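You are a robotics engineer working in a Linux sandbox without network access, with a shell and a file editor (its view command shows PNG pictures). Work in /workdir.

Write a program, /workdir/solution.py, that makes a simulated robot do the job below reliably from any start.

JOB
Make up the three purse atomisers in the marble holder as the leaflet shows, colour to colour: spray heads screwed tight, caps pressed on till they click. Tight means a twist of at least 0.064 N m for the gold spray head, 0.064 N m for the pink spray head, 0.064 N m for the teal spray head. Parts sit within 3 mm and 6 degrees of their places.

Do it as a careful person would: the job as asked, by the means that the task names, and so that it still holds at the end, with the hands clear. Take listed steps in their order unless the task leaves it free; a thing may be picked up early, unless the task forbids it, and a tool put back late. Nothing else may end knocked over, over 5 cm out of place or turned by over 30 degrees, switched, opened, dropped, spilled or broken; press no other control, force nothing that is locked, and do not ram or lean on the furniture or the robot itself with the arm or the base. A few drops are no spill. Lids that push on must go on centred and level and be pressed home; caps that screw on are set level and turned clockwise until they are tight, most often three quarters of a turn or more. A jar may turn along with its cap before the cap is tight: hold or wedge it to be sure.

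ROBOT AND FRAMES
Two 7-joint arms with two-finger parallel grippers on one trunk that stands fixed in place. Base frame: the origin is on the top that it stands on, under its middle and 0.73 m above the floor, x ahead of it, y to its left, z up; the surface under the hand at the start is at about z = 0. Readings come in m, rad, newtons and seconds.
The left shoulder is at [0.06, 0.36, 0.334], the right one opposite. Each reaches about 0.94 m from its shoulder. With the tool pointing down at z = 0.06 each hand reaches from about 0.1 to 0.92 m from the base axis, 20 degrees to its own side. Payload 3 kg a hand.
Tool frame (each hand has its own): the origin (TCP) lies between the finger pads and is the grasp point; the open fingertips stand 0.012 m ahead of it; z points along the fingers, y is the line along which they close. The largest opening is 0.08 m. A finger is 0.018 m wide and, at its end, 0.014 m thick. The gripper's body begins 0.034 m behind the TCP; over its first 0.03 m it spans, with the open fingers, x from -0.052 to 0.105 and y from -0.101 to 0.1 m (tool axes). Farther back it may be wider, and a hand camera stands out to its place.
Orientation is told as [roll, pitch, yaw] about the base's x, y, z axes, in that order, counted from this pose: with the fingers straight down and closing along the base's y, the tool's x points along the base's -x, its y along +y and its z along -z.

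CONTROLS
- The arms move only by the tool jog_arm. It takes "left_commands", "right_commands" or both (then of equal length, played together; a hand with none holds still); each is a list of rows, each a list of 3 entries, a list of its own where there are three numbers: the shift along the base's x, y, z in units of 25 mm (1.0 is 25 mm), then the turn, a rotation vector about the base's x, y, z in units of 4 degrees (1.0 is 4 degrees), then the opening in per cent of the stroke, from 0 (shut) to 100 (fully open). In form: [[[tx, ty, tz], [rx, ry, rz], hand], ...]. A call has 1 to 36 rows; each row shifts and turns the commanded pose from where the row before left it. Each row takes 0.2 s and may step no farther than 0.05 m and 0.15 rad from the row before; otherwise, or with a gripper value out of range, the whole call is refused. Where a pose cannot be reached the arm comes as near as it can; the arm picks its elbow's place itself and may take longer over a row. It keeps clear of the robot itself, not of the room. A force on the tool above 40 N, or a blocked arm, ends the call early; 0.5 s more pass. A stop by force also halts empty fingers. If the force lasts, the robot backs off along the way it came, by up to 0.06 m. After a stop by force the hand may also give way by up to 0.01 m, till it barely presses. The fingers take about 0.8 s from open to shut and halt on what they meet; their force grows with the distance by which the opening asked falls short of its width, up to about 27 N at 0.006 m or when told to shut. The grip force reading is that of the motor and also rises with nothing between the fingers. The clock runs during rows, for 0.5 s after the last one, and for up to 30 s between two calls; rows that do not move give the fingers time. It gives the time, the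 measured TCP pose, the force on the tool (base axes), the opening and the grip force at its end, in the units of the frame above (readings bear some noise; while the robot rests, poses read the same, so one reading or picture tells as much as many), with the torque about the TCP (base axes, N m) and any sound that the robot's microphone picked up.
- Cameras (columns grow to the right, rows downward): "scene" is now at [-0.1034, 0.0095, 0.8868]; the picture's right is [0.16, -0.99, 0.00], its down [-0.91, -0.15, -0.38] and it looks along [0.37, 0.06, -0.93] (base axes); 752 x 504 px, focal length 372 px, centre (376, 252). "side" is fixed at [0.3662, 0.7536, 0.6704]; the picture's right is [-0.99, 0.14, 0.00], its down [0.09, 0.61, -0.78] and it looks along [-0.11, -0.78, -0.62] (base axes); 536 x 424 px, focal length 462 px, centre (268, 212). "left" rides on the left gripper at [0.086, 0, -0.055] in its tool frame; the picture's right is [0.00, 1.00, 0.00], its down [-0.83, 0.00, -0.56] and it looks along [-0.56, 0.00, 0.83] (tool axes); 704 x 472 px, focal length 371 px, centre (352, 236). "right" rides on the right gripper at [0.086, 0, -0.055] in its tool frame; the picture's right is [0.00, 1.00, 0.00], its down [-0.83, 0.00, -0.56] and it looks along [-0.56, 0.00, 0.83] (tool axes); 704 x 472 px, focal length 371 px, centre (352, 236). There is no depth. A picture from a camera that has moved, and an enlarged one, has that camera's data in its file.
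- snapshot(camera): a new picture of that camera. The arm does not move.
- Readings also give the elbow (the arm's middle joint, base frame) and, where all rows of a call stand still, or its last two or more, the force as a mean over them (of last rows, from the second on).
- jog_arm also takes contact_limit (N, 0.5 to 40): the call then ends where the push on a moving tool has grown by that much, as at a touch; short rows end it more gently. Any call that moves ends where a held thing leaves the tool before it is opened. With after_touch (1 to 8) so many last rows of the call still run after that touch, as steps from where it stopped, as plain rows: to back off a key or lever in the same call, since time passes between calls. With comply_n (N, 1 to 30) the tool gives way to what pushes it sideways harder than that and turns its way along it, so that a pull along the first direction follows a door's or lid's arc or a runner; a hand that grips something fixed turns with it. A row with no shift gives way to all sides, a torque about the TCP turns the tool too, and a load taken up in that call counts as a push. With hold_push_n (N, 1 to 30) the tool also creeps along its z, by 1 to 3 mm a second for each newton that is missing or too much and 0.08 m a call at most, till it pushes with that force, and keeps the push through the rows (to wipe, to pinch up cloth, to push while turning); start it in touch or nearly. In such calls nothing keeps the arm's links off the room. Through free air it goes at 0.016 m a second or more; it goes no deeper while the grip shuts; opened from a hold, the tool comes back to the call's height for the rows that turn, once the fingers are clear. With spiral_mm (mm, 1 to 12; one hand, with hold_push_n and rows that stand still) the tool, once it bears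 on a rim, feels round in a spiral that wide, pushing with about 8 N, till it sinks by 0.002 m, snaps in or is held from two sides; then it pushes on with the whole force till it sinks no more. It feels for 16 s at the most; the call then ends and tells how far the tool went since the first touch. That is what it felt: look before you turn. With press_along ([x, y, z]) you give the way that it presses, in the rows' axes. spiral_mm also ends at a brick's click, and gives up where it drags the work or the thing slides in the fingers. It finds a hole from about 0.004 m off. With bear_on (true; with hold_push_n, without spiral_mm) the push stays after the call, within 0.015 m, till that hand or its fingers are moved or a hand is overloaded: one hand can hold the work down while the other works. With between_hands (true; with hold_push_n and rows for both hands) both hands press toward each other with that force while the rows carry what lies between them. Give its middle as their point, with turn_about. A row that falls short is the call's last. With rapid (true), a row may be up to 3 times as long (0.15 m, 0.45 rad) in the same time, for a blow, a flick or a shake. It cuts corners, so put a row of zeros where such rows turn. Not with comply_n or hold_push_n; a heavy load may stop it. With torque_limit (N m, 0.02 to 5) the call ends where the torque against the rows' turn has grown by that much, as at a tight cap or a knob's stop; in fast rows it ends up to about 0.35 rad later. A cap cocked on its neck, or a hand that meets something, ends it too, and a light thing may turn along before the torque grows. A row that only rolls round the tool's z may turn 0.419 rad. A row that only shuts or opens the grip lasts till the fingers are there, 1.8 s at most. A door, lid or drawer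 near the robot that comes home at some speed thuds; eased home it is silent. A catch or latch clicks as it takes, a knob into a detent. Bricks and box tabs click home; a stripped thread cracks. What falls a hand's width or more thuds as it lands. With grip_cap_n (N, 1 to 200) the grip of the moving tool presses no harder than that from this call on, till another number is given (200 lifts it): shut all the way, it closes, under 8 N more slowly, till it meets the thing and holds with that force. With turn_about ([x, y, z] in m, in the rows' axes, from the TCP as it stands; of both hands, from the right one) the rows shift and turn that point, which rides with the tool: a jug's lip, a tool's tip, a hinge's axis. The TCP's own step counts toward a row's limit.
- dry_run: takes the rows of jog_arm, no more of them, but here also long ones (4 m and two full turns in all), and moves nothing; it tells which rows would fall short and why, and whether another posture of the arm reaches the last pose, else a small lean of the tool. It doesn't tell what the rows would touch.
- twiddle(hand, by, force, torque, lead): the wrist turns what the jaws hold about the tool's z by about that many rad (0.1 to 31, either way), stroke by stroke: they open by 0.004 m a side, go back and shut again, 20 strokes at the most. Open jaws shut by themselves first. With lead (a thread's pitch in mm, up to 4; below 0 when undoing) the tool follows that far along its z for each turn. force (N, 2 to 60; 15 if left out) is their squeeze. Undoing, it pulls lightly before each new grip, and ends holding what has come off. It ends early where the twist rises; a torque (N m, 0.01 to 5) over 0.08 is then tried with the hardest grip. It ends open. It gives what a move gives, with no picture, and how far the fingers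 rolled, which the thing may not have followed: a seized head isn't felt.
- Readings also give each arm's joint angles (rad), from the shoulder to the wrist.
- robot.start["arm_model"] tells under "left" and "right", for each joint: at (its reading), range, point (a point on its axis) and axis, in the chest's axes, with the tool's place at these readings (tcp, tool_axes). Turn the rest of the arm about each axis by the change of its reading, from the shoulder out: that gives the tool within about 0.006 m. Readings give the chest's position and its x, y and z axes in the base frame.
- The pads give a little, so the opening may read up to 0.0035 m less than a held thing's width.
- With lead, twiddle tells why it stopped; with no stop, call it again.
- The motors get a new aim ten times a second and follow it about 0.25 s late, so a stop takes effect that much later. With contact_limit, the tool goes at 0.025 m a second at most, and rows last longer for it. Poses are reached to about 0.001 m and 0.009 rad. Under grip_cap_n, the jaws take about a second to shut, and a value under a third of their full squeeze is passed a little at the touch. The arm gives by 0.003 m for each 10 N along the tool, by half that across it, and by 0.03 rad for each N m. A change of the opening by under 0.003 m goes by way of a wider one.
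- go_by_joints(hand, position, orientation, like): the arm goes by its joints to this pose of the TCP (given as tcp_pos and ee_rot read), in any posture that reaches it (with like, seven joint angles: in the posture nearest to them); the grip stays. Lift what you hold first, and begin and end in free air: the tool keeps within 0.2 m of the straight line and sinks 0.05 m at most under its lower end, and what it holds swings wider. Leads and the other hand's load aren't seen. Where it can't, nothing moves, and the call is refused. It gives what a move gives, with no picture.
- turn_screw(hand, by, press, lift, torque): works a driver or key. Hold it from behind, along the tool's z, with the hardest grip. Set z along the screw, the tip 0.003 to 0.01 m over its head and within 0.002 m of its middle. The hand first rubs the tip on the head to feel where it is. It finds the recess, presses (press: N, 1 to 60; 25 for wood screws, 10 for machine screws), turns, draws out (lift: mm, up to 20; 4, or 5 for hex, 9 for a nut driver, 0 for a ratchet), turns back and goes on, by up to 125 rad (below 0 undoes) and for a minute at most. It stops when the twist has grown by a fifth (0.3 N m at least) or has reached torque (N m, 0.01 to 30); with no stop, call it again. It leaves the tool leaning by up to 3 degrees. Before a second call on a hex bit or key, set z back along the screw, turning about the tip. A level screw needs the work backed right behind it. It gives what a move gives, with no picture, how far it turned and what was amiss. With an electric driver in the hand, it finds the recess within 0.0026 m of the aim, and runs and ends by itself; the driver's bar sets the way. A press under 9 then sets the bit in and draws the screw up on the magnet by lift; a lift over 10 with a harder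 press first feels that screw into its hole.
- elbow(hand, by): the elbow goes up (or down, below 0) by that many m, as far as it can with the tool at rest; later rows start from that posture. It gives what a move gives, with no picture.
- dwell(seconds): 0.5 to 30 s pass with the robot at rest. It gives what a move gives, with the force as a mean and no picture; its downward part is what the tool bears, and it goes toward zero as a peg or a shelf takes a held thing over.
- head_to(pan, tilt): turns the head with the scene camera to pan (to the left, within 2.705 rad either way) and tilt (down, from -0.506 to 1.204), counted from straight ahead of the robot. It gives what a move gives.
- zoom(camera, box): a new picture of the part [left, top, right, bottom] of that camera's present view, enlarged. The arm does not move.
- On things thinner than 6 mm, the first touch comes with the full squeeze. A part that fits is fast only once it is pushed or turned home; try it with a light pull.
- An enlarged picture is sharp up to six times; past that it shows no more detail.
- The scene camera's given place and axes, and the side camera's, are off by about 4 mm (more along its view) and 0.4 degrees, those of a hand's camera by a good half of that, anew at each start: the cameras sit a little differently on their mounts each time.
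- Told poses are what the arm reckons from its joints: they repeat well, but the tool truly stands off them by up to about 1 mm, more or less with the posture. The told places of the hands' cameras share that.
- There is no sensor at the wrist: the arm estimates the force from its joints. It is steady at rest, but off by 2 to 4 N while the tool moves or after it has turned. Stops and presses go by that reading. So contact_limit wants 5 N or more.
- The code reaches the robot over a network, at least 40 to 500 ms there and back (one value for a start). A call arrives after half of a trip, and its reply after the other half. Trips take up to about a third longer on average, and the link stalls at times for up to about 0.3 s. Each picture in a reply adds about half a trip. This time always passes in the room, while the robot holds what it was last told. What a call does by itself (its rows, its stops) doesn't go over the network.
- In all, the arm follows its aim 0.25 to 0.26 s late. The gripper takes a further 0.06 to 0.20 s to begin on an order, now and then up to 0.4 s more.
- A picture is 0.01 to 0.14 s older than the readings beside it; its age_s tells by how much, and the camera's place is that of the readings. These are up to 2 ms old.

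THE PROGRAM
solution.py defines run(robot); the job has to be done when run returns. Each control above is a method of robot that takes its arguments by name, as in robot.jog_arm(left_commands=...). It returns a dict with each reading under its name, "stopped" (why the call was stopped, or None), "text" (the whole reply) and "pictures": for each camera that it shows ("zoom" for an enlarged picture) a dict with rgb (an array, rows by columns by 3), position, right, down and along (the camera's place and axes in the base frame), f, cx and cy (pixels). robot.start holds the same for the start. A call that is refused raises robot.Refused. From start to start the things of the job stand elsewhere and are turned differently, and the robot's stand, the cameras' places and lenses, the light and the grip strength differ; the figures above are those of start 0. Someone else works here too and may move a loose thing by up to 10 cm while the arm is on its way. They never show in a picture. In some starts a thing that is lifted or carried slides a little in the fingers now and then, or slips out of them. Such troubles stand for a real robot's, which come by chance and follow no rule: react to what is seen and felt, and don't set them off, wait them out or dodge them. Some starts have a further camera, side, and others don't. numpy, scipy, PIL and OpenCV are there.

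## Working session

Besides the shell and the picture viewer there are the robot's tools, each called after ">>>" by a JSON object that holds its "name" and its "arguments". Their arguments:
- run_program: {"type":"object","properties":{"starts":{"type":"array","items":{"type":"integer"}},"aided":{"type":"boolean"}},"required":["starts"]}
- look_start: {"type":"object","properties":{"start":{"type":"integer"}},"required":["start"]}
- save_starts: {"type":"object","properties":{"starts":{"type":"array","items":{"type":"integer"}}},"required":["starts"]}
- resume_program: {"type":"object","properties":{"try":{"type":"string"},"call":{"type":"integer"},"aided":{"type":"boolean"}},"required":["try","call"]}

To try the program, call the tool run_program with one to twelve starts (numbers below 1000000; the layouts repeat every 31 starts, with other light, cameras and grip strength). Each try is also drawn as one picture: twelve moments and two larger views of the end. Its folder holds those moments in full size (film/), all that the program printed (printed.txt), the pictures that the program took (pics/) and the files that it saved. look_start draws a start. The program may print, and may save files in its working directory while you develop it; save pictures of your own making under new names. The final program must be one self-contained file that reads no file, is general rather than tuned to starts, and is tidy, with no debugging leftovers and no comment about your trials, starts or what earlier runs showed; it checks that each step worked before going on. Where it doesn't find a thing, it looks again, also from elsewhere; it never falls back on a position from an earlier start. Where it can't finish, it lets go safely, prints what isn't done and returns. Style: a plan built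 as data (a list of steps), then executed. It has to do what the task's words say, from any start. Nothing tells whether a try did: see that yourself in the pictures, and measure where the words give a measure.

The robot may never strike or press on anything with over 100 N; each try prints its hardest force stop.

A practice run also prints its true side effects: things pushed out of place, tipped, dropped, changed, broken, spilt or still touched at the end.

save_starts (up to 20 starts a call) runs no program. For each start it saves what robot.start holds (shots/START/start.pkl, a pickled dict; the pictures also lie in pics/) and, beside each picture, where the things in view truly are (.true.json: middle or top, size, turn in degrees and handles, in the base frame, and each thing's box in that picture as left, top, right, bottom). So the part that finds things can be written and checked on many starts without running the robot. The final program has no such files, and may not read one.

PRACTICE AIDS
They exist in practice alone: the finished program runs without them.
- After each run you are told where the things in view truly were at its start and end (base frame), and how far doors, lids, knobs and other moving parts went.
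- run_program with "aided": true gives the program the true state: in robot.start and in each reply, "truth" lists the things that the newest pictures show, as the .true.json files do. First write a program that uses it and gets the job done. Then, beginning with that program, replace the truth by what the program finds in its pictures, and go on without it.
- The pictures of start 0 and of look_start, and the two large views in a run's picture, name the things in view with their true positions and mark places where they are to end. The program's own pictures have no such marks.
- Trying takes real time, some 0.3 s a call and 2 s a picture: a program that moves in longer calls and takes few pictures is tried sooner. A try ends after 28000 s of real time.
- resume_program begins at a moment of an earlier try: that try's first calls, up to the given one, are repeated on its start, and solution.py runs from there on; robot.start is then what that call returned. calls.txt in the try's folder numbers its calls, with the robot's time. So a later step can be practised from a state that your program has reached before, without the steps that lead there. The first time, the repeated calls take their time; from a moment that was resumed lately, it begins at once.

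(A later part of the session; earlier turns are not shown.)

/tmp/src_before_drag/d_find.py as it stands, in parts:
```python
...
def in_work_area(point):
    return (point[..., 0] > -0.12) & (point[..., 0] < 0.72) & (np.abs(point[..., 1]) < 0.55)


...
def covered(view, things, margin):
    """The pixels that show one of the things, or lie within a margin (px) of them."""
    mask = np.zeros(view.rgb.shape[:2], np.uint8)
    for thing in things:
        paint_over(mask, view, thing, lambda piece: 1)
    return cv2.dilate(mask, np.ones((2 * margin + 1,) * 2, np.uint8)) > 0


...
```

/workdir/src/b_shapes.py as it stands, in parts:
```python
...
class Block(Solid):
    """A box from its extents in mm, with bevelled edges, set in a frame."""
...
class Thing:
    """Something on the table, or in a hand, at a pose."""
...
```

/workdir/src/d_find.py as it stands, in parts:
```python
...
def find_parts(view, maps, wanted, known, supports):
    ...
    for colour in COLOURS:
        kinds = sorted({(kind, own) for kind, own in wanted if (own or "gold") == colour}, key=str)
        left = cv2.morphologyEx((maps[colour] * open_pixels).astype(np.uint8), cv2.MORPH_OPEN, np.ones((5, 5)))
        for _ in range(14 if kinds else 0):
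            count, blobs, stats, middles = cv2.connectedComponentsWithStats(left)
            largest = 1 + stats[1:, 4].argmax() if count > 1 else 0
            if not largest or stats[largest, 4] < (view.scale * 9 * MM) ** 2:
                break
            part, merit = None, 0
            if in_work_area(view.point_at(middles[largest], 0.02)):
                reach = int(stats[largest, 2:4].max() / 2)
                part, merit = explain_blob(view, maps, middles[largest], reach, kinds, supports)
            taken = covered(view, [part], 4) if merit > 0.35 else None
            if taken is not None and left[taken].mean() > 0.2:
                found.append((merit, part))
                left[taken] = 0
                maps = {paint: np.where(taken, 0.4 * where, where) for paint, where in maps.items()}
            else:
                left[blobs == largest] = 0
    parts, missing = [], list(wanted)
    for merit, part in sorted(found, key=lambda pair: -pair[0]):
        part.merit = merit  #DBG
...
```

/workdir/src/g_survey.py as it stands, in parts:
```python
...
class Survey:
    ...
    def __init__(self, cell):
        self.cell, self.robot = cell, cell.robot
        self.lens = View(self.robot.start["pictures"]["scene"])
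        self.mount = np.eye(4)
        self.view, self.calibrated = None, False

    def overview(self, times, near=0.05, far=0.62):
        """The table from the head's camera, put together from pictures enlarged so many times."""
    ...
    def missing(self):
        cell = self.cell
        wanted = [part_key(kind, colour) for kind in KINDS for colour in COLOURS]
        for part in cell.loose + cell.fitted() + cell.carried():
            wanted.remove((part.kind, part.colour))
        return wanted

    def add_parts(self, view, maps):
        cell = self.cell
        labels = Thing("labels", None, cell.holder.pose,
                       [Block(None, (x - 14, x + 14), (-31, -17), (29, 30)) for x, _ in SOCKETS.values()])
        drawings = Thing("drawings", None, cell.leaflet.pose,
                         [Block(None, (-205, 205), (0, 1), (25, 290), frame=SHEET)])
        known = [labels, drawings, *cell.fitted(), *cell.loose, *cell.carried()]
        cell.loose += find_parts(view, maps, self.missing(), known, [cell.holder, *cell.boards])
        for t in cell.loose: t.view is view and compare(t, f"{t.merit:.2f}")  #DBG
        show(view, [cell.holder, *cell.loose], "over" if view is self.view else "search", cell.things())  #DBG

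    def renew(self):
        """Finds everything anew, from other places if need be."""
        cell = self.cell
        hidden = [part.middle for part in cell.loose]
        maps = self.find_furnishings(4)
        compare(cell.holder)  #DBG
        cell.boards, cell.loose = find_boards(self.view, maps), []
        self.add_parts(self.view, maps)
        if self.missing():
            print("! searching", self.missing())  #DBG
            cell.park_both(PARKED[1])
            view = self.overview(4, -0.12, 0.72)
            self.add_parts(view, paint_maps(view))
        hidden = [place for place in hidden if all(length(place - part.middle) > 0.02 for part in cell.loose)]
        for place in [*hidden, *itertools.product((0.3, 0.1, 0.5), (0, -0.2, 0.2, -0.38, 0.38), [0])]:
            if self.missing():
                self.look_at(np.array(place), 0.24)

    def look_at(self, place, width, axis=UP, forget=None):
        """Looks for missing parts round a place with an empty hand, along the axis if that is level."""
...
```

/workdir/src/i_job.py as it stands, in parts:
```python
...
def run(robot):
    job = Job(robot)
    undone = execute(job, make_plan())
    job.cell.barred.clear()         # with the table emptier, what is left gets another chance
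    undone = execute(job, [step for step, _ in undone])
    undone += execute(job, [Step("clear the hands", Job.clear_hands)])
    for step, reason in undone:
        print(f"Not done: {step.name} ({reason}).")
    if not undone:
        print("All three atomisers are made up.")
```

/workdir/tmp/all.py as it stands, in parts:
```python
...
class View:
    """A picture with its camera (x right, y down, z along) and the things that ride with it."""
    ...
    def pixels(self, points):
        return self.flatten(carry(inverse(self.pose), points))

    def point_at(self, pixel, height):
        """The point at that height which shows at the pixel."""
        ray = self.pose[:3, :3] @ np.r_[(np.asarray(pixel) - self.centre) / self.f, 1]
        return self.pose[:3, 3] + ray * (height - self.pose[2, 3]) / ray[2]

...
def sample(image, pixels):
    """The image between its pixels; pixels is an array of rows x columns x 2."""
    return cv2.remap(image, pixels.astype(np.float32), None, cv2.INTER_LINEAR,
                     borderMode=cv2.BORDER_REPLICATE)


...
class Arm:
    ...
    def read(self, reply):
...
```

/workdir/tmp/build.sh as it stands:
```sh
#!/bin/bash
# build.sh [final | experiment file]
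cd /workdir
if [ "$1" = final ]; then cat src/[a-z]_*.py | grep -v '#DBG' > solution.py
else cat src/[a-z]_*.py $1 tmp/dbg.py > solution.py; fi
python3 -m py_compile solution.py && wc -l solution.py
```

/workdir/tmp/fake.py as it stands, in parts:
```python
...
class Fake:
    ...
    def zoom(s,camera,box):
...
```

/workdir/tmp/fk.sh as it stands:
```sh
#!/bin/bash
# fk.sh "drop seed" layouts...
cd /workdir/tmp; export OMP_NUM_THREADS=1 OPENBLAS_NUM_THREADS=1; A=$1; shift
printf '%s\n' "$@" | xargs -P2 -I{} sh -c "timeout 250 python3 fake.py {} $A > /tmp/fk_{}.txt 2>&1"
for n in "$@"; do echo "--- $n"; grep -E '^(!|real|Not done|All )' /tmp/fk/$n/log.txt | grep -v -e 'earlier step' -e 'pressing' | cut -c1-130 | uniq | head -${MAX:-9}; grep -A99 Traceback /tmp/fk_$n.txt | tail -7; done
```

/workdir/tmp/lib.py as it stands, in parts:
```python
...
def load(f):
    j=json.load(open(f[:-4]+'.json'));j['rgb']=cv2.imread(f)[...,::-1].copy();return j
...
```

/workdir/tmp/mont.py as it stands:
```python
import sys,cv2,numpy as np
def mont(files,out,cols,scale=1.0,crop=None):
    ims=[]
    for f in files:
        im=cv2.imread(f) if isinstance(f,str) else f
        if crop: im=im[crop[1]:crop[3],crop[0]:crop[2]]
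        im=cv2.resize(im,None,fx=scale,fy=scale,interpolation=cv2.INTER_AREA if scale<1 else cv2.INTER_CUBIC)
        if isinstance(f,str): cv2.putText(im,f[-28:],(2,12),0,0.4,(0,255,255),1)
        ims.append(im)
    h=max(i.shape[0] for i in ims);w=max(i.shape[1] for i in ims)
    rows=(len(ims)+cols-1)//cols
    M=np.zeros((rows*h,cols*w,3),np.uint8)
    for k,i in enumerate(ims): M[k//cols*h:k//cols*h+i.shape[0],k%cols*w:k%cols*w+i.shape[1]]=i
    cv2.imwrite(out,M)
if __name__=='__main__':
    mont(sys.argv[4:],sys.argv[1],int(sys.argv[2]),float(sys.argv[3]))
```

View /workdir/tmp/a.png

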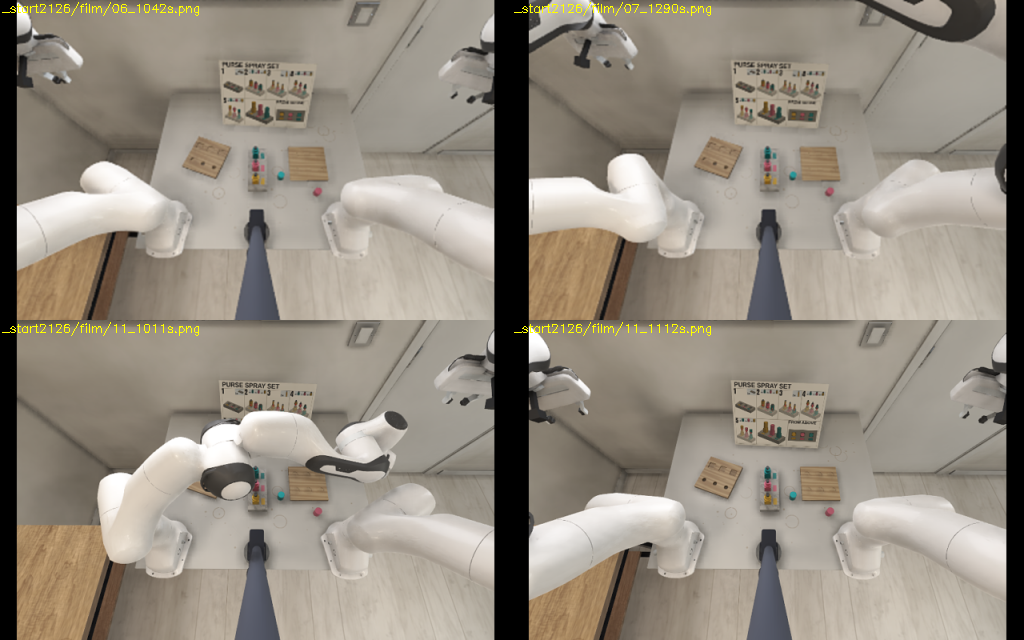

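>>> {"name": "resume_program", "arguments": {"try": "037_start2126", "call": 452}}

```text
start 2126: the program ran to its end; ended at 1101 s after 3 calls; force stops 0; side effects: pa cap gold is still touched; picture: runs/043_start2126/film.png
truly, at the start (base frame, m): marble holder middle [0.273, -0.002, 0.015], turned 1.0 degrees; gold atomiser case middle [0.333, 0.351, 0.035], turned -139.0 degrees; perfume refill middle [0.321, 0.301, 0.046], turned -110.0 degrees; pink atomiser case middle [0.191, 0.304, 0.035], turned -54.0 degrees; perfume refill middle [0.302, 0.249, 0.046], turned -110.0 degrees; teal atomiser case middle [0.465, 0.299, 0.035], turned -34.0 degrees; perfume refill middle [0.283, 0.196, 0.046], turned -110.0 degrees; gold spray head middle [0.182, -0.162, 0.022], turned 172.0 degrees; gold atomiser cap middle [0.3, -0.378, 0.019], turned -124.0 degrees; pink spray head middle [0.427, 0.043, 0.022], turned -169.0 degrees; pink atomiser cap middle [0.168, -0.262, 0.019], turned -173.0 degrees; teal spray head middle [0.427, -0.044, 0.022], turned -18.0 degrees; teal atomiser cap middle [0.241, -0.107, 0.019], turned -134.0 degrees; purse spray leaflet middle [0.613, -0.041, 0.133], turned -93.0 degrees; refill board middle [0.34, 0.235, 0.008], turned -110.0 degrees; cap board middle [0.31, -0.235, 0.006], turned -90.0 degrees
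truly, at the end (base frame, m): marble holder middle [0.273, -0.002, 0.015], turned 1.0 degrees; gold atomiser case middle [0.211, 0.005, 0.043], turned -88.0 degrees; pink atomiser case middle [0.273, 0.006, 0.043], turned 2.0 degrees; teal atomiser case middle [0.335, 0.006, 0.043], turned -179.0 degrees; gold spray head middle [0.211, 0.005, 0.09], turned -170.0 degrees; gold atomiser cap middle [0.112, 0.509, 0.148], turned 8.0 degrees; pink spray head middle [0.273, 0.006, 0.09], turned -150.0 degrees; pink atomiser cap middle [0.168, -0.262, 0.019], turned -173.0 degrees; teal spray head middle [0.335, 0.006, 0.09], turned -63.0 degrees; teal atomiser cap middle [0.241, -0.107, 0.019], turned -134.0 degrees; refill board middle [0.34, 0.235, 0.008], turned -110.0 degrees
! ['time_s: 1099.6', 'left_tcp_pos: [0.1126, 0.5127, 0.1541]', 'left_ee_rot: [-0.312, -0.586, -1.222]', 'left_ft_force: [-0.8, 1.8, -0.4]', 'left_moment: [-0.01, -0.27, 0.32]', 'left_opening: 0.0296', 'left_finger_force: 26.2', 'left_joint angles: [-0.33, -0.853, -1.225, 2.971, -0.611, 1.408, -2.051]', 'left_elbow: [-0.1729, 0.362, 0.563]', 'right_tcp_pos: [0.4858, -0.5053, 0.4036]', 'right_ft_force: [-3.7, -2.3, -5.3]', 'right_joint angles: [1.091, -0.784, -1.098, 2.1, -0.59, 1.592, -0.009]']
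real 3 cpu 0
```

>>> {"name": "resume_program", "arguments": {"try": "037_start2126", "call": 454}}

```text
start 2126: the program ran to its end; ended at 1102 s after 3 calls; force stops 1, the hardest at 43 N; side effects: pa cap gold on the floor; picture: runs/044_start2126/film.png
truly, at the start (base frame, m): marble holder middle [0.273, -0.002, 0.015], turned 1.0 degrees; gold atomiser case middle [0.333, 0.351, 0.035], turned -139.0 degrees; perfume refill middle [0.321, 0.301, 0.046], turned -110.0 degrees; pink atomiser case middle [0.191, 0.304, 0.035], turned -54.0 degrees; perfume refill middle [0.302, 0.249, 0.046], turned -110.0 degrees; teal atomiser case middle [0.465, 0.299, 0.035], turned -34.0 degrees; perfume refill middle [0.283, 0.196, 0.046], turned -110.0 degrees; gold spray head middle [0.182, -0.162, 0.022], turned 172.0 degrees; gold atomiser cap middle [0.3, -0.378, 0.019], turned -124.0 degrees; pink spray head middle [0.427, 0.043, 0.022], turned -169.0 degrees; pink atomiser cap middle [0.168, -0.262, 0.019], turned -173.0 degrees; teal spray head middle [0.427, -0.044, 0.022], turned -18.0 degrees; teal atomiser cap middle [0.241, -0.107, 0.019], turned -134.0 degrees; purse spray leaflet middle [0.613, -0.041, 0.133], turned -93.0 degrees; refill board middle [0.34, 0.235, 0.008], turned -110.0 degrees; cap board middle [0.31, -0.235, 0.006], turned -90.0 degrees
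truly, at the end (base frame, m): marble holder middle [0.273, -0.002, 0.015], turned 1.0 degrees; gold atomiser case middle [0.211, 0.005, 0.043], turned -88.0 degrees; pink atomiser case middle [0.273, 0.006, 0.043], turned 2.0 degrees; teal atomiser case middle [0.335, 0.006, 0.043], turned -179.0 degrees; gold spray head middle [0.211, 0.005, 0.09], turned -170.0 degrees; gold atomiser cap middle [0.337, 0.565, -0.711], turned 130.0 degrees; pink spray head middle [0.273, 0.006, 0.09], turned -150.0 degrees; pink atomiser cap middle [0.168, -0.262, 0.019], turned -173.0 degrees; teal spray head middle [0.335, 0.006, 0.09], turned -63.0 degrees; teal atomiser cap middle [0.241, -0.107, 0.019], turned -134.0 degrees; refill board middle [0.34, 0.235, 0.008], turned -110.0 degrees
! ['time_s: 1101.0', 'left_tcp_pos: [0.1214, 0.5142, 0.1551]', 'left_ee_rot: [-0.316, -0.583, -1.224]', 'left_ft_force: [0.7, 2.0, -0.1]', 'left_mean force: [8.82, 2.23, -0.29]', 'left_moment: [0.09, -0.21, 0.23]', 'left_opening: 0.0692', 'left_finger_force: 0.0', 'left_joint angles: [-0.291, -0.843, -1.223, 2.964, -0.592, 1.393, -2.032]', 'left_elbow: [-0.1701, 0.3721, 0.5652]', 'right_tcp_pos: [0.486, -0.505, 0.4035]', 'right_ft_force: [-2.5, -2.9, -5.0]', 'right_joint angles: [1.091, -0.784, -1.1, 2.1, -0.588, 1.592, -0.009]', "left joints allow a turn about the tool's z of: [2.094, -4.712]", 'heard: thud, thud', 'stops so far: 1, the hardest at 43 N', 'stopped in row 1 (left hand): the force on the tool passed its limit at 43 N (the readings are from after the stop); the commanded pose is now the measured one']
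real 3 cpu 0
```

```bash
cd /workdir && ls shots | tr '\n' ' '; cat tmp/rect.py | head -40; cat tmp/lib.py | head -40; cat tmp/t24.py
```

```text
0 1 10 11 12 13 14 15 16 17 18 19 2 20 21 22 23 24 25 26 27 28 29 3 30 31 32 33 4 40 5 50 6 62 63 7 8 9 import sys,glob,pickle,cv2,numpy as np; sys.path.insert(0,'tmp')
from mont import mont
from kin import *
L=pickle.load(open('runs/005_start2/log.pkl','rb'))
def rect(p,o,ex,ey,rx,ry,res,grid):
    xs=np.arange(rx[0],rx[1],res);ys=np.arange(ry[1],ry[0],-res)
    X=o+xs[None,:,None]*ex+ys[:,None,None]*ey
    d=X-p['position'];z=d@p['along']
    im=cv2.remap(p['rgb'][...,::-1],(p['cx']-.5+p['f']*(d@p['right'])/z).astype('f'),(p['cy']-.5+p['f']*(d@p['down'])/z).astype('f'),cv2.INTER_LINEAR)
    im=np.clip(im*1.4,0,255).astype(np.uint8)
    for k in range(-30,31):
        u=int(round((k*grid-rx[0])/res));v=int(round((ry[1]-k*grid)/res))
        if 0<=u<im.shape[1]: im[::3,u]=(0,255,255) if k else (0,0,255)
        if 0<=v<im.shape[0]: im[v,::3]=(0,255,255) if k else (0,0,255)
    return im
if __name__=='__main__':
    R=Rz(np.radians(-1))
    a=rect(L[26],np.array([0.363,-0.018,0.03]),R[:,0],R[:,1],(-0.11,0.11),(-0.05,0.05),0.0002,0.01)
    ims=[]
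    for i,c,h in ((7,[0.439,0.217,0],0.09),(10,[0.258,0.199,0.004],0.09),(16,[0.374,-0.117,0],0.09),(17,[0.431,-0.138,0],0.09)):
        d=np.array(c)-L[i]['position'];ex=np.cross(d,[0,0,1]);ex/=np.linalg.norm(ex)
        ims.append(rect(L[i],np.array(c),ex,np.array([0,0,1.]),(-0.0275,0.0275),(-0.012,h),0.0002,0.01)[:,:275])
    cv2.imwrite('tmp/a.png',np.vstack([a[:,:1100],np.hstack(ims)]))
import sys,pickle,json,glob,time,os; sys.path.insert(0,'/workdir/tmp')
from mont import mont
exec(compile(''.join(open(f).read() for f in sorted(glob.glob('/workdir/src/[a-z]_*.py'))),'/workdir/tmp/all.py','exec'))
open('/workdir/tmp/all.py','w').write(''.join(open(f).read() for f in sorted(glob.glob('/workdir/src/[a-z]_*.py'))))
np.set_printoptions(precision=3,suppress=True,linewidth=170)
def load(f):
    j=json.load(open(f[:-4]+'.json'));j['rgb']=cv2.imread(f)[...,::-1].copy();return j
def mosaic_of(d,first=0):
    T=[load(f) for f in sorted(glob.glob(d+'/pics/*zoom.png'))];T=[t for t in T if t['rgb'].shape[1]==752][first:first+6]
    return dict(T[0],rgb=np.vstack([np.hstack([t['rgb'] for t in T[k:k+3]]) for k in (0,3)]))
def truth(s):
    out={}
    for t in sorted(glob.glob('/workdir/shots/*/pics/*.true.json')):
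        if int(t.split('/')[3])%31==s%31:
            for x in json.load(open(t))['things']: out[(x['name'],round(x['centre'][1],2))]=x
    return list(out.values())
def six(T): return np.r_[T[:3,3]*1000,Rotation.from_matrix(T[:3,:3]).as_rotvec()/DEG]
def draw(v,things,im=None,others=()):
    if im is None: im=np.clip(v.rgb[...,::-1]*1.25,0,255).astype(np.uint8).copy()
    for t in things:
        seen=inverse(v.pose)@t.pose;P,n,pa=outline(v,t.shape,seen,others)
        if t.kind in('leaflet','holder'):
            cv2.polylines(im,[cv2.convexHull(v.flatten(carry(seen,t.solids[0].corners)).astype(np.int32))],True,(0,255,255),1)
        if not len(P): continue
        fl=v.flatten(carry(seen,P));o,s=find_edges(v,fl,n,pa,3)
        for a,b,c,d in zip(fl,n,o,s):
            cv2.circle(im,tuple(np.round(a*16).astype(int)),8,(0,255,0) if d>0.035 and abs(c)<1.5 else (0,0,255),-1,cv2.LINE_AA,4)
    return im
from lib import *
import builtins
D='/workdir/runs/037_start2126/pics/'
for f in sorted(glob.glob(D+'*zoom.png'),key=lambda f:int(os.path.basename(f).split('_')[0])):
    n=int(os.path.basename(f).split('_')[0])
    if n<470: continue
    p=load(f)
    if p['position'][2]>.6 or 990<n<1045: continue
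    v=View(p,white=white_of(p['rgb']))
    for t in find_parts(v,paint_maps(v),[('cap','gold')],[],[]):
        if length(t.middle[:2]-(.211,.005))>.13: print(n,t.middle,round(tilt(t.pose)/DEG),round(t.merit,2))
```

```bash
cd /workdir && cat > tmp/t25.py <<'E'
from lib import *
ims=[]
for s in list(range(0,12))+[31,32,33,40,50,62]:
    f=glob.glob(f'/workdir/shots/{s}/pics/*scene.png')[0]; p=load(f); v=View(p)
    res=0.005
    ys=np.arange(0.9,-0.9,-res); xs=np.arange(0.85,-0.3,-res)
    X=np.stack(np.broadcast_arrays(xs[:,None],ys[None,:],0*ys[None,:]),-1)
    px=v.pixels(X).astype('f')
    im=cv2.remap(p['rgb'][...,::-1],px[...,0],px[...,1],cv2.INTER_LINEAR).copy()
    for y in (-.5,.5): im[::3,int((0.9-y)/res)]=(0,0,255)
    for x in (-.1,.7): im[int((0.85-x)/res),::3]=(0,0,255)
    cv2.putText(im,str(s),(5,20),0,.6,(0,255,255),2); ims.append(im[:230,:360])
cv2.imwrite('/workdir/tmp/a.png',np.vstack([np.hstack(ims[k:k+3]) for k in range(0,18,3)]))
E
cd tmp && python3 t25.py
```

```text
(no output)
```

View /workdir/tmp/a.png

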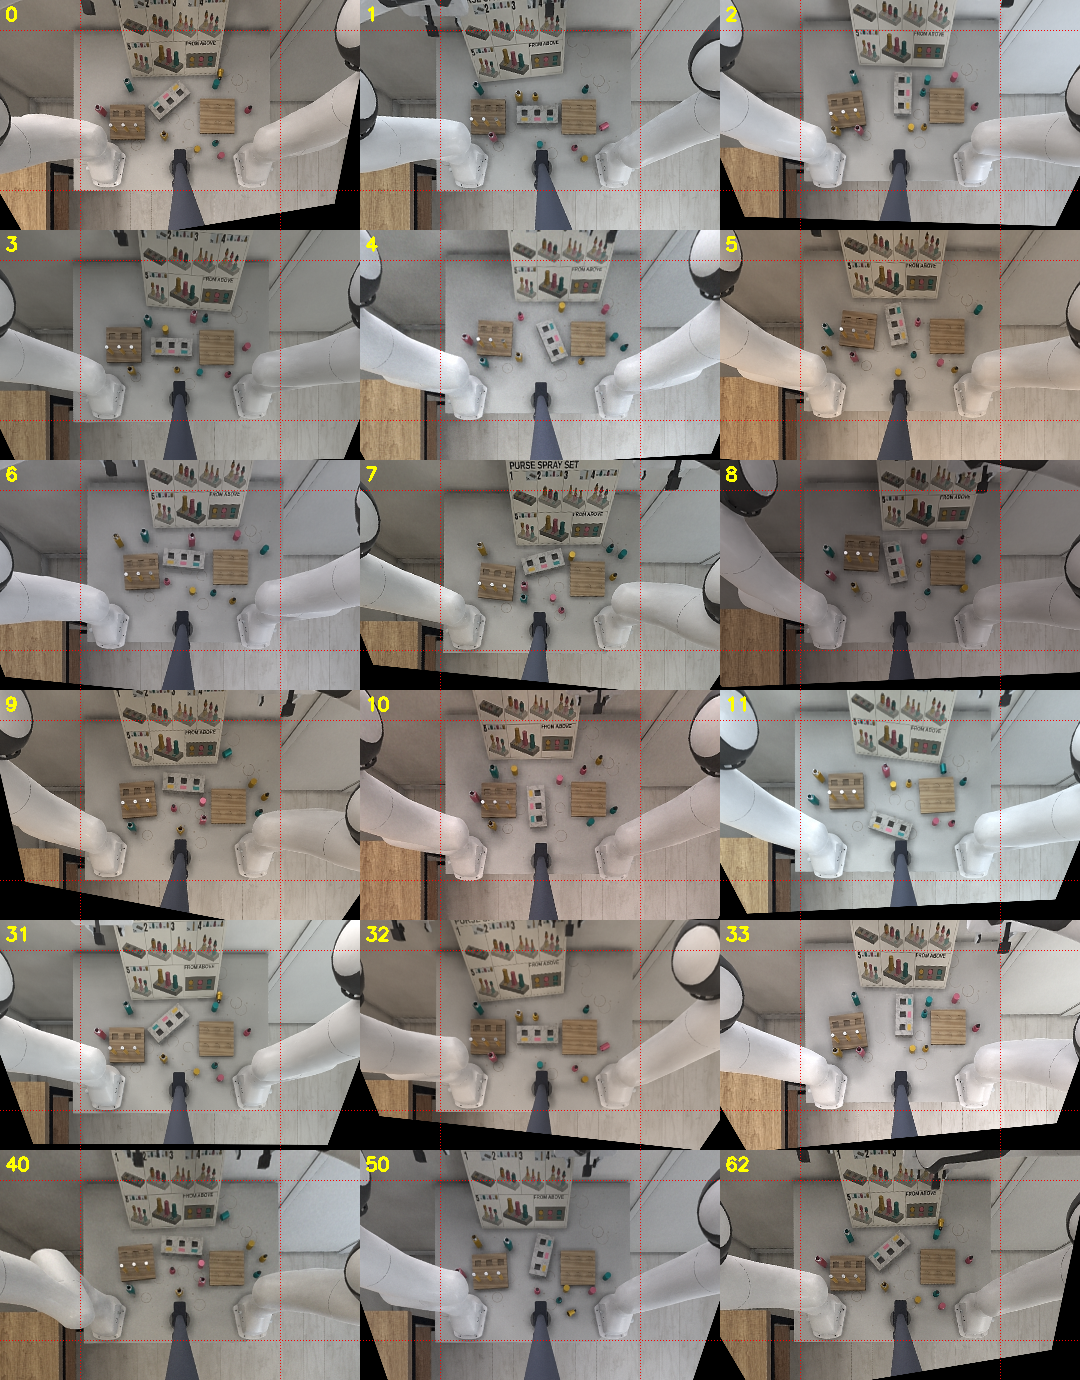

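```bash
cd /workdir && cat src/a_head.py | head -40; grep -n -B3 -A8 '"arm foot"' src/b_shapes.py; grep -n -A45 '^class Thing' src/b_shapes.py; grep -n "fixtures\|def outline" -r src; python3 - <<'E'
import glob,json,os
for f in sorted(glob.glob('runs/037_start2126/pics/*zoom.json'),key=lambda f:int(os.path.basename(f).split('_')[0])):
    p=json.load(open(f))['position']
    if p[2]<.6 and abs(p[1])>.44: print(os.path.basename(f),p)
E
```

```text
"""Makes up three purse atomisers in the marble holder: cases, refills, spray heads, caps.

Shapes of the things are fitted to outlines in the pictures.  The holder serves as the target
on which the cameras are calibrated.  Every move is checked against the model of the table.
"""
import itertools
import re
from dataclasses import dataclass, replace
from functools import cache, cached_property

import cv2
import numpy as np
from scipy.spatial import ConvexHull
from scipy.spatial.transform import Rotation

MM = 0.001
DEG = np.pi / 180
UP = np.array([0.0, 0.0, 1.0])
COLOURS = ("gold", "pink", "teal")


class Trouble(Exception):
    """A step did not go as planned."""


class Slipped(Trouble):
    """A part has left the fingers."""


# ---------------------------------------------------------------- poses (4 x 4 matrices)

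def shift(*xyz):
    pose = np.eye(4)
    pose[:3, 3] = np.hstack(xyz)
    return pose


def turn(*rotvec):
    pose = np.eye(4)
    pose[:3, :3] = cv2.Rodrigues(np.hstack(rotvec).astype(float))[0]
98-        return (Drum(None, 50, 0, 75), Block(None, (-90, 80), (-26, 26), (75, 110)),
99-                Block(None, (-22, 22), (-22, 22), (0, 850), 8, shift(0, 0, 0.1) @ turn(0, -13 * DEG, 0)),
100-                Block(None, (-260, -10), (-120, 120), (780, 1020)))
101:    if kind == "arm foot":      # with the room that the robot keeps round it
102-        return Block(None, (-155, 20), (-97, 97), (0, 60)), Drum(None, 101.5, 0, 155), Drum(None, 70, 155, 205)
103-    return (Block(None, (-30, 30), (-80, 80), (-100, -30)),)      # an obstacle, where a hand was stopped
104-
105-
106-def fingers_shape(opening):
107-    """The two fingers in the tool's frame, a little enlarged."""
108-    gap = opening / MM / 2
109-    return [block for side in (-1, 1) for block in (
114:class Thing:
115-    """Something on the table, or in a hand, at a pose."""
116-
117-    def __init__(self, kind, colour, pose, shape=None):
118-        self.kind, self.colour, self.pose = kind, colour, pose
119-        self.view = None        # the picture in which it was found
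120-        self.shape = shape or shape_of(kind, colour)
121-        self.solids = [piece for piece in self.shape if piece.solid]
122-        self.corners = np.vstack([piece.corners for piece in self.solids])
123-        self.own_middle = (self.corners.min(axis=0) + self.corners.max(axis=0)) / 2
124-        self.radius = length(self.corners - self.own_middle).max()
125-
126-    @property
127-    def middle(self):
128-        return carry(self.pose, self.own_middle)
129-
130-    def distance(self, points):
131-        points = carry(inverse(self.pose), points)
132-        return np.min([piece.distance(points) for piece in self.solids], axis=0)
133-
134-    def hides(self, eye, points, paints):
135-        """Which points of an outline lie behind this thing, or before a piece of their own paint."""
136-        rays = points - eye
137-        near = length(np.cross(rays, self.middle - eye)) < self.radius * length(rays)
138-        hidden, inward = np.zeros(len(points), bool), inverse(self.pose)
139-        for piece in self.solids if near.any() else ():
140-            entry = piece.entry(carry(inward, eye), carry(inward, points[near]))
141-            hidden[near] |= entry < np.where(paints[near] == piece.paint, np.inf, 1)
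142-        return hidden
143-
144-
src/f_cell.py:29:        self.fixtures = [Thing("mast", None, np.eye(4))]
src/f_cell.py:30:        self.fixtures += [Thing("arm foot", None, shift(arm.chain.points[0, :2], 0)) for arm in self.arms]
src/f_cell.py:61:        everything = [*self.fixtures, self.holder, self.leaflet, *self.boards, *self.loose, *self.fitted()]
src/f_cell.py:195:                    self.fixtures.append(Thing("obstacle", None, arm.pose))
src/c_views.py:60:def outline(view, shape, seen, others):
183_zoom.json [0.555, -0.4697, 0.1211]
510_zoom.json [0.1025, 0.6132, 0.1492]
1123_zoom.json [0.4755, -0.522, 0.2743]
1210_zoom.json [0.4756, -0.5228, 0.2742]
1625_zoom.json [0.4751, -0.5231, 0.2744]
1708_zoom.json [0.4753, -0.5224, 0.2743]
```

```bash
cd /workdir && sed -n 60,104p src/b_shapes.py; python3 - <<'E'
L=[l.split() for l in open('runs/037_start2126/calls.txt')]
s=''.join({'go_by_joints':'g','zoom':'z','dry_run':'d','jog_arm':'j','twiddle':'t','dwell':'w','snapshot':'s'}[l[3]] for l in L)
import re
st=[m.start() for m in re.finditer(r'gz{4}g',s) if m.start()>390]
for a,b in zip(st,st[1:]+[len(s)]): print(a+1,s[a:b])
E
```

```text
def circle(radius, z, count=36):
    angles = np.arange(count) * 2 * np.pi / count
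    return np.c_[radius * np.cos(angles), radius * np.sin(angles), np.full(count, z)] * MM


def oblong(x, y, width, depth, z):
    return np.array([[x + a * width / 2, y + b * depth / 2, z] for a in (-1, 1) for b in (-1, 1)]) * MM


SOCKETS = {"gold": (-62, 8), "pink": (0, 8), "teal": (62, 8)}
SHEET = turn(-30 * DEG, 0, 0)


@cache
def shape_of(kind, colour=None):
    """The pieces of a thing; its origin is the middle of its underside."""
    if kind == "case":
        return (Block(colour, (-13.83, 13.83), (-13.83, 13.83), (0, 59.9), 1.1),
                Drum("silver", 12, 59.9, 70, 0, 0.5), Patch("hollow", circle(10.1, 70)))
    if kind == "refill":
        return Drum("amber", 8.42, 0, 70.5, 0.8), Drum("silver", 8.3, 70.5, 80.1, 0, 1.1), Drum(None, 2, 80.1, 84)
    if kind == "head":
        return (Drum(colour, 15, 0, 11.6, 0.4, 1), Drum(colour, 11.3, 11.6, 32.1, 0, 1.1),
                Drum("black", 6.8, 32.1, 44.3, 0, 1.1))
    if kind == "cap":
        return (Drum(colour, 15, 0, 37, 0.4, 1),)
    if kind == "holder":
        return (Block(None, (-100, 100), (-42, 42), (0, 30)),
                *(Patch("hollow", oblong(x, y, 29, 29, 30)) for x, y in SOCKETS.values()),
                *(Patch(name, oblong(x, -24, 30, 16, 30.2)) for name, (x, _) in SOCKETS.items()))
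    if kind == "board":
        return (Block("wood", (-85, 85), (-85, 85), (0, 16)),)
    if kind == "leaflet":
        return (Block(None, (-213, 213), (-4, 12), (0, 305), frame=SHEET),
                Block(None, (-150, 150), (120, 195), (0, 200)))
    if kind == "mast":          # with the room that the robot keeps round its head
        return (Drum(None, 50, 0, 75), Block(None, (-90, 80), (-26, 26), (75, 110)),
                Block(None, (-22, 22), (-22, 22), (0, 850), 8, shift(0, 0, 0.1) @ turn(0, -13 * DEG, 0)),
                Block(None, (-260, -10), (-120, 120), (780, 1020)))
    if kind == "arm foot":      # with the room that the robot keeps round it
        return Block(None, (-155, 20), (-97, 97), (0, 60)), Drum(None, 101.5, 0, 155), Drum(None, 70, 155, 205)
    return (Block(None, (-30, 30), (-80, 80), (-100, -30)),)      # an obstacle, where a hand was stopped

403 gzzzzggzzzzzzzzzgdzggdzggggdzggggdzgggggggdzggggggdjzgj
458 gzzzzggzzzzzzzzzgdzggdzggggdzggggdzgggggggdzgggggggg
510 gzzzzggzzzzzzzzzgdzggdzggggdzggggdzgggggggdzgg
556 gzzzzggzzzzzzzzzgdzggdzggggdzggggdzgggggggdzgg
602 gzzzzggzzzzzzzzzgdzggdzggggdzggggdzgggggggdzgg
648 gzzzzggzzzzzzzzzgdzggdzggggdzggggdzgggggggdzgg
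694 gzzzzggzzzzzzzzzgdzggdzggggdzggggdzgggggggdzgg
740 gzzzzggzzzzzzzzzgdzggdzggggdzggggdzgggggggdzgggg
788 gzzzzggzzzzzzzzzgdzggdzggggdzggggdzgggggggdzgg
834 gzzzzggzzzzzzzzzgdzggdzggggdzggggdzgggggggdzgg
880 gzzzzggzzzzzzzzzgdzggdzggggdzggggdzgggggggdzggggggdjzjjjjjjgdjzjjjzjjjjjjjzjgdjzjjjjjjgdjzjzjjjjjzjg
980 gzzzzggzzzzzzzzzgdzggdzggggdzggggdzgggggggdzgdzggdzggdzgdzgggggggdzggggdzggdzggggdzgg
1065 gzzzzggzzzzzzzzzgdzggdzggggdzggggdzgggggggdzgdzggdzjjggdzgdzgggggdzggggdzggdzggggggdzgg
1152 gzzzzggzzzzzzzzzgdzggdzggggdzggggdzgggggggdzgg
1198 gzzzzggzzzzzzzzzgdzggdzggggdzggggdzgggggggdzgg
1244 gzzzzggzzzzzzzzzgdzggdzggggdzggggdzgggggggdzgg
1290 gzzzzggzzzzzzzzzgdzggdzggggdzggggggdzggggdzggg
1336 gzzzzggzzzzzzzzzgdzggdzggggdzggggdzgggggggdzgg
1382 gzzzzggzzzzzzzzzgdzggdzggggdzggggdzgggggggdzgg
1428 gzzzzggzzzzzzzzzgdzggdzggggdzggggggdzggggggdzgg
1475 gzzzzggzzzzzzzzzgdzggdzggggdzggggdzgggggggdzgdzggdzggdzgdzgggggdzggggggdzggdzgggdzgg
1559 gzzzzggzzzzzzzzzgdzggdzggggdzggggdzgggggggdzgdzggdzggdzgdzgggggdzggggdzggdzgggdzgggg
```

>>> {"name": "resume_program", "arguments": {"try": "037_start2126", "call": 507}}

```text
start 2126: the program ran to its end; ended at 1192 s after 3 calls; force stops 1, the hardest at 51 N; side effects: pa cap gold on the floor; picture: runs/045_start2126/film.png
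truly, at the start (base frame, m): marble holder middle [0.273, -0.002, 0.015], turned 1.0 degrees; gold atomiser case middle [0.333, 0.351, 0.035], turned -139.0 degrees; perfume refill middle [0.321, 0.301, 0.046], turned -110.0 degrees; pink atomiser case middle [0.191, 0.304, 0.035], turned -54.0 degrees; perfume refill middle [0.302, 0.249, 0.046], turned -110.0 degrees; teal atomiser case middle [0.465, 0.299, 0.035], turned -34.0 degrees; perfume refill middle [0.283, 0.196, 0.046], turned -110.0 degrees; gold spray head middle [0.182, -0.162, 0.022], turned 172.0 degrees; gold atomiser cap middle [0.3, -0.378, 0.019], turned -124.0 degrees; pink spray head middle [0.427, 0.043, 0.022], turned -169.0 degrees; pink atomiser cap middle [0.168, -0.262, 0.019], turned -173.0 degrees; teal spray head middle [0.427, -0.044, 0.022], turned -18.0 degrees; teal atomiser cap middle [0.241, -0.107, 0.019], turned -134.0 degrees; purse spray leaflet middle [0.613, -0.041, 0.133], turned -93.0 degrees; refill board middle [0.34, 0.235, 0.008], turned -110.0 degrees; cap board middle [0.31, -0.235, 0.006], turned -90.0 degrees
truly, at the end (base frame, m): marble holder middle [0.273, -0.002, 0.015], turned 1.0 degrees; gold atomiser case middle [0.211, 0.005, 0.043], turned -88.0 degrees; pink atomiser case middle [0.273, 0.006, 0.043], turned 2.0 degrees; teal atomiser case middle [0.335, 0.006, 0.043], turned -179.0 degrees; gold spray head middle [0.211, 0.005, 0.09], turned -170.0 degrees; gold atomiser cap middle [0.365, -0.75, -0.715], turned 15.0 degrees; pink spray head middle [0.273, 0.006, 0.09], turned -150.0 degrees; pink atomiser cap middle [0.168, -0.262, 0.019], turned -173.0 degrees; teal spray head middle [0.335, 0.006, 0.09], turned -63.0 degrees; teal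 atomiser cap middle [0.241, -0.107, 0.019], turned -134.0 degrees; refill board middle [0.34, 0.235, 0.008], turned -110.0 degrees
! ['time_s: 1190.5', 'left_tcp_pos: [0.1228, 0.5268, 0.1636]', 'left_ee_rot: [-0.33, -0.562, -1.229]', 'left_ft_force: [2.1, 3.2, 2.3]', 'left_moment: [-0.11, -0.12, 0.13]', 'left_opening: 0.0744', 'left_finger_force: 0.1', 'left_joint angles: [-0.262, -0.836, -1.203, 2.925, -0.581, 1.417, -2.026]', 'left_elbow: [-0.1669, 0.379, 0.568]', 'right_tcp_pos: [0.4853, -0.5057, 0.4033]', 'right_ft_force: [-4.0, -3.4, -4.2]', 'right_joint angles: [1.054, -0.737, -1.091, 2.105, -0.552, 1.569, -0.04]', 'stops so far: 2, the hardest at 51 N', 'stopped (left hand): the force on the tool passed its limit at 51 N (the readings are from after the stop); the commanded pose is now the measured one']
real 2 cpu 0
```

```bash
cd /workdir && python3 - <<'E'
def ed(f,a,b):
    s=open(f).read(); assert s.count(a)==1,(f,a,s.count(a)); open(f,'w').write(s.replace(a,b))
ed('src/b_shapes.py','''    return (Block(None, (-30, 30), (-80, 80), (-100, -30)),) ''','''    if kind == "counter":       # it stands beside the table, to the robot's left
        return (Block(None, (-400, 115), (480, 900), (0, 200)),)
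    return (Block(None, (-30, 30), (-80, 80), (-100, -30)),) ''')
ed('src/f_cell.py','''[Thing("mast", None, np.eye(4))]''','''[Thing(kind, None, np.eye(4)) for kind in ("mast", "counter")]''')
ed('src/d_find.py','''            part, merit = None, 0
            if in_work_area(view.point_at(middles[largest], 0.02)):
''','''            part, merit, place = None, 0, view.point_at(middles[largest], 0.02)
            if in_work_area(place):
''')
ed('src/d_find.py','''            taken = covered(view, [part], 4) if merit > 0.35 else None
''','''            needed = 0.35 if abs(place[1]) < 0.45 and place[0] > -0.04 else 0.55    # past the edge, the room shows
            taken = covered(view, [part], 4) if merit > needed else None
''')
ed('src/g_survey.py','''        self.view, self.calibrated = None, False
''','''        self.view, self.calibrated = None, False
        self.vain_searches = {}     # how many in a row there were for each missing part
''')
ed('src/g_survey.py','''        if self.missing():
            print("! searching"''','''        if self.worth_searching():
            print("! searching"''')
ed('src/g_survey.py','''            if self.missing():
                self.look_at(np.array(place), 0.24)
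''','''            if self.worth_searching():
                self.look_at(np.array(place), 0.24)
        self.vain_searches = {key: self.vain_searches.get(key, 0) + 1 for key in self.missing()}
''')
ed('src/g_survey.py','''    def add_parts(self''','''    def worth_searching(self):
        return any(self.vain_searches.get(key, 0) < 2 for key in self.missing())

    def add_parts(self''')
ed('src/i_job.py','''    job.cell.barred.clear()         # with the table emptier, what is left gets another chance
''','''    job.cell.barred.clear()         # with the table emptier, what is left gets another chance
    job.survey.vain_searches.clear()
''')
E
tmp/build.sh && cd tmp && python3 t24.py; cd ..; tmp/fk.sh "0 1" 0 5 19 9
```

```text
1909 solution.py
cap way gold -0.76 0.23
cap way gold -0.31 0.13
cap way gold 0.79 0.1
cap way gold 0.66 0.58
cap way gold 0.32 0.14
cap way gold 0.79 0.1
cap way gold 0.65 0.54
cap way gold 0.3 0.14
cap way gold 0.79 0.09
cap way gold 0.66 0.52
cap way gold 0.3 0.15
cap way gold 0.79 0.13
cap way gold 0.65 0.49
cap way gold 0.32 0.13
cap way gold 0.79 0.1
cap way gold 0.76 0.2
cap way gold -0.31 0.13
cap way gold 0.61 0.11
cap way gold -0.76 0.2
cap way gold -0.31 0.12
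cap way gold 0.61 0.12
cap way gold 0.65 0.5
cap way gold -0.29 0.12
cap way gold 0.79 0.1
cap way gold 0.65 0.49
cap way gold 0.31 0.13
cap way gold 0.53 0.17
cap way gold 0.65 0.51
cap way gold -0.3 0.16
cap way gold 0.38 0.0
cap way gold 0.76 0.21
cap way gold 0.3 0.13
cap way gold 0.37 0.0
cap way gold 0.32 0.15
cap way gold -0.22 0.09
cap way gold -0.31 0.13
cap way gold 0.79 0.71
cap way gold 0.51 0.04
cap way gold 0.31 0.15
cap way gold -0.22 0.07
cap way gold -0.29 0.15
cap way gold 0.79 0.73
cap way gold 0.32 0.15
cap way gold 0.79 0.74
cap way gold -0.3 0.14
cap way gold -0.22 0.08
cap way gold 0.3 0.15
cap way gold -0.22 0.09
cap way gold 0.32 0.14
cap way gold -0.22 0.09
cap way gold 0.29 0.14
cap way gold 0.79 0.7
cap way gold 0.31 0.14
cap way gold 0.79 0.73
cap way gold -0.48 0.17
cap way gold 0.3 0.14
cap way gold 0.79 0.7
cap way gold -0.48 0.18
--- 0
! moving gold head 101 to 101 lean 90
All three atomisers are made up.
real 54 cpu 53
--- 5
! moving pink cap 0 to 0 lean 0
All three atomisers are made up.
real 44 cpu 43
--- 19
! FAKE falls short
! moving gold head 101 to 101 lean -90
All three atomisers are made up.
real 50 cpu 49
--- 9
! moving teal cap 90 to 90 lean -69
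! barred left [ 455.89 -339.95   17.2    65.96    0.02 -167.44] [ 1.35  0.95 -0.28  1.25 -0.68  0.79 -1.49]
All three atomisers are made up.
real 54 cpu 54
```

```bash
cd /workdir && MAX=14 tmp/fk.sh "0.15 3" 1 11 22 28 && tmp/build.sh final && cp solution.py tmp/final_v4.py && awk 'length>120' solution.py; diff tmp/final_v3.py solution.py
```

```text
--- 1
! DROP case [0.33 0.13 0.01] 90.0
! 46 fit the case of the gold atomiser the part has slipped out of the fingers
! moving gold case 90 to 0 lean 70
! DROP refill [0.16 0.15 0.01] 90.0
! 149 fit the refill of the gold atomiser the part has slipped out of the fingers
! moving None refill 90 to 0 lean 90
! slid refill [ 0.34 -2.33 -3.41 -0.29  0.   -0.  ]
! moving pink cap 90 to 90 lean 69
! look at [ 0.48 -0.3   0.02] True
All three atomisers are made up.
real 83 cpu 81
--- 11
! DROP case [0.45 0.38 0.01] 90.0
! 44 fit the case of the gold atomiser the part has slipped out of the fingers
! moving gold case 90 to 0 lean 70
! DROP case [0.34 0.13 0.01] 90.0
! 62 fit the case of the gold atomiser the part has slipped out of the fingers
! look at [0.34 0.13 0.01] True
! moving gold case 90 to 0 lean 68
! look at [ 0.48 -0.34  0.04] True
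! DROP head [ 0.33 -0.02  0.01] 101.0
! 234 fit the head of the gold atomiser the part has slipped out of the fingers
! moving gold head 101 to 101 lean -110
! DROP head [0.43 0.05 0.01] 101.0
! 253 fit the head of the gold atomiser the part has slipped out of the fingers
! look at [0.43 0.05 0.01] True
--- 22
! DROP case [0.28 0.37 0.01] 90.0
! 47 fit the case of the gold atomiser the part has slipped out of the fingers
! dragging case [292. 370.  40.   0.  -0. 168.] [ 6. 29.  0.]
! dragging case [292. 370.  40.  -0.  -0. -12.] [ 6. 29.  0.]
! dragging case [275. 374.  40.   0.  -0. 168.] [ 6. 29.  0.]
! dragging case [ 292.  370.   40.   -0.   -0. -102.] [ 6. 29.  0.]
! dragging case [292. 370.  40.   0.  -0.  78.] [ 6. 29.  0.]
--- 28
! DROP case [0.38 0.32 0.01] 90.0
! 51 fit the case of the gold atomiser the part has slipped out of the fingers
! moving gold case 90 to 0 lean 70
! DROP case [ 0.28 -0.13  0.01] 90.0
! 75 fit the case of the gold atomiser the part has slipped out of the fingers
! look at [ 0.28 -0.13  0.01] True
! moving gold case 90 to 0 lean 70
! look at [0.48 0.32 0.04] True
All three atomisers are made up.
real 71 cpu 70
1819 solution.py
189a190,191
>     if kind == "counter":       # it stands beside the table, to the robot's left
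>         return (Block(None, (-400, 115), (480, 900), (0, 200)),)
644,645c646,647
<             part, merit = None, 0
<             if in_work_area(view.point_at(middles[largest], 0.02)):
---
>             part, merit, place = None, 0, view.point_at(middles[largest], 0.02)
>             if in_work_area(place):
648c650,651
<             taken = covered(view, [part], 4) if merit > 0.35 else None
---
>             needed = 0.35 if abs(place[1]) < 0.45 and place[0] > -0.04 else 0.55    # past the edge, the room shows
>             taken = covered(view, [part], 4) if merit > needed else None
934c937
<         self.fixtures = [Thing("mast", None, np.eye(4))]
---
>         self.fixtures = [Thing(kind, None, np.eye(4)) for kind in ("mast", "counter")]
1152a1156
>         self.vain_searches = {}     # how many in a row there were for each missing part
1240a1245,1247
>     def worth_searching(self):
>         return any(self.vain_searches.get(key, 0) < 2 for key in self.missing())
> 
1257c1264
<         if self.missing():
---
>         if self.worth_searching():
1263c1270
<             if self.missing():
---
>             if self.worth_searching():
1264a1272
>         self.vain_searches = {key: self.vain_searches.get(key, 0) + 1 for key in self.missing()}
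1804a1813
>     job.survey.vain_searches.clear()
```

```bash
cd /workdir && grep -E '^(real|Not done|All )' /tmp/fk/11/log.txt; grep -c -i -E "drag|hold_push" tmp/fake.py; python3 -c "
import random
r=random.Random(5); s=sorted(r.sample(range(2400,3400),12)); print(s,[x%31 for x in s])"
```

```text
All three atomisers are made up.
real 143 cpu 142
0
[2661, 2767, 2942, 3037, 3067, 3107, 3157, 3159, 3214, 3261, 3344, 3365] [26, 8, 28, 30, 29, 7, 26, 28, 21, 6, 27, 17]
```

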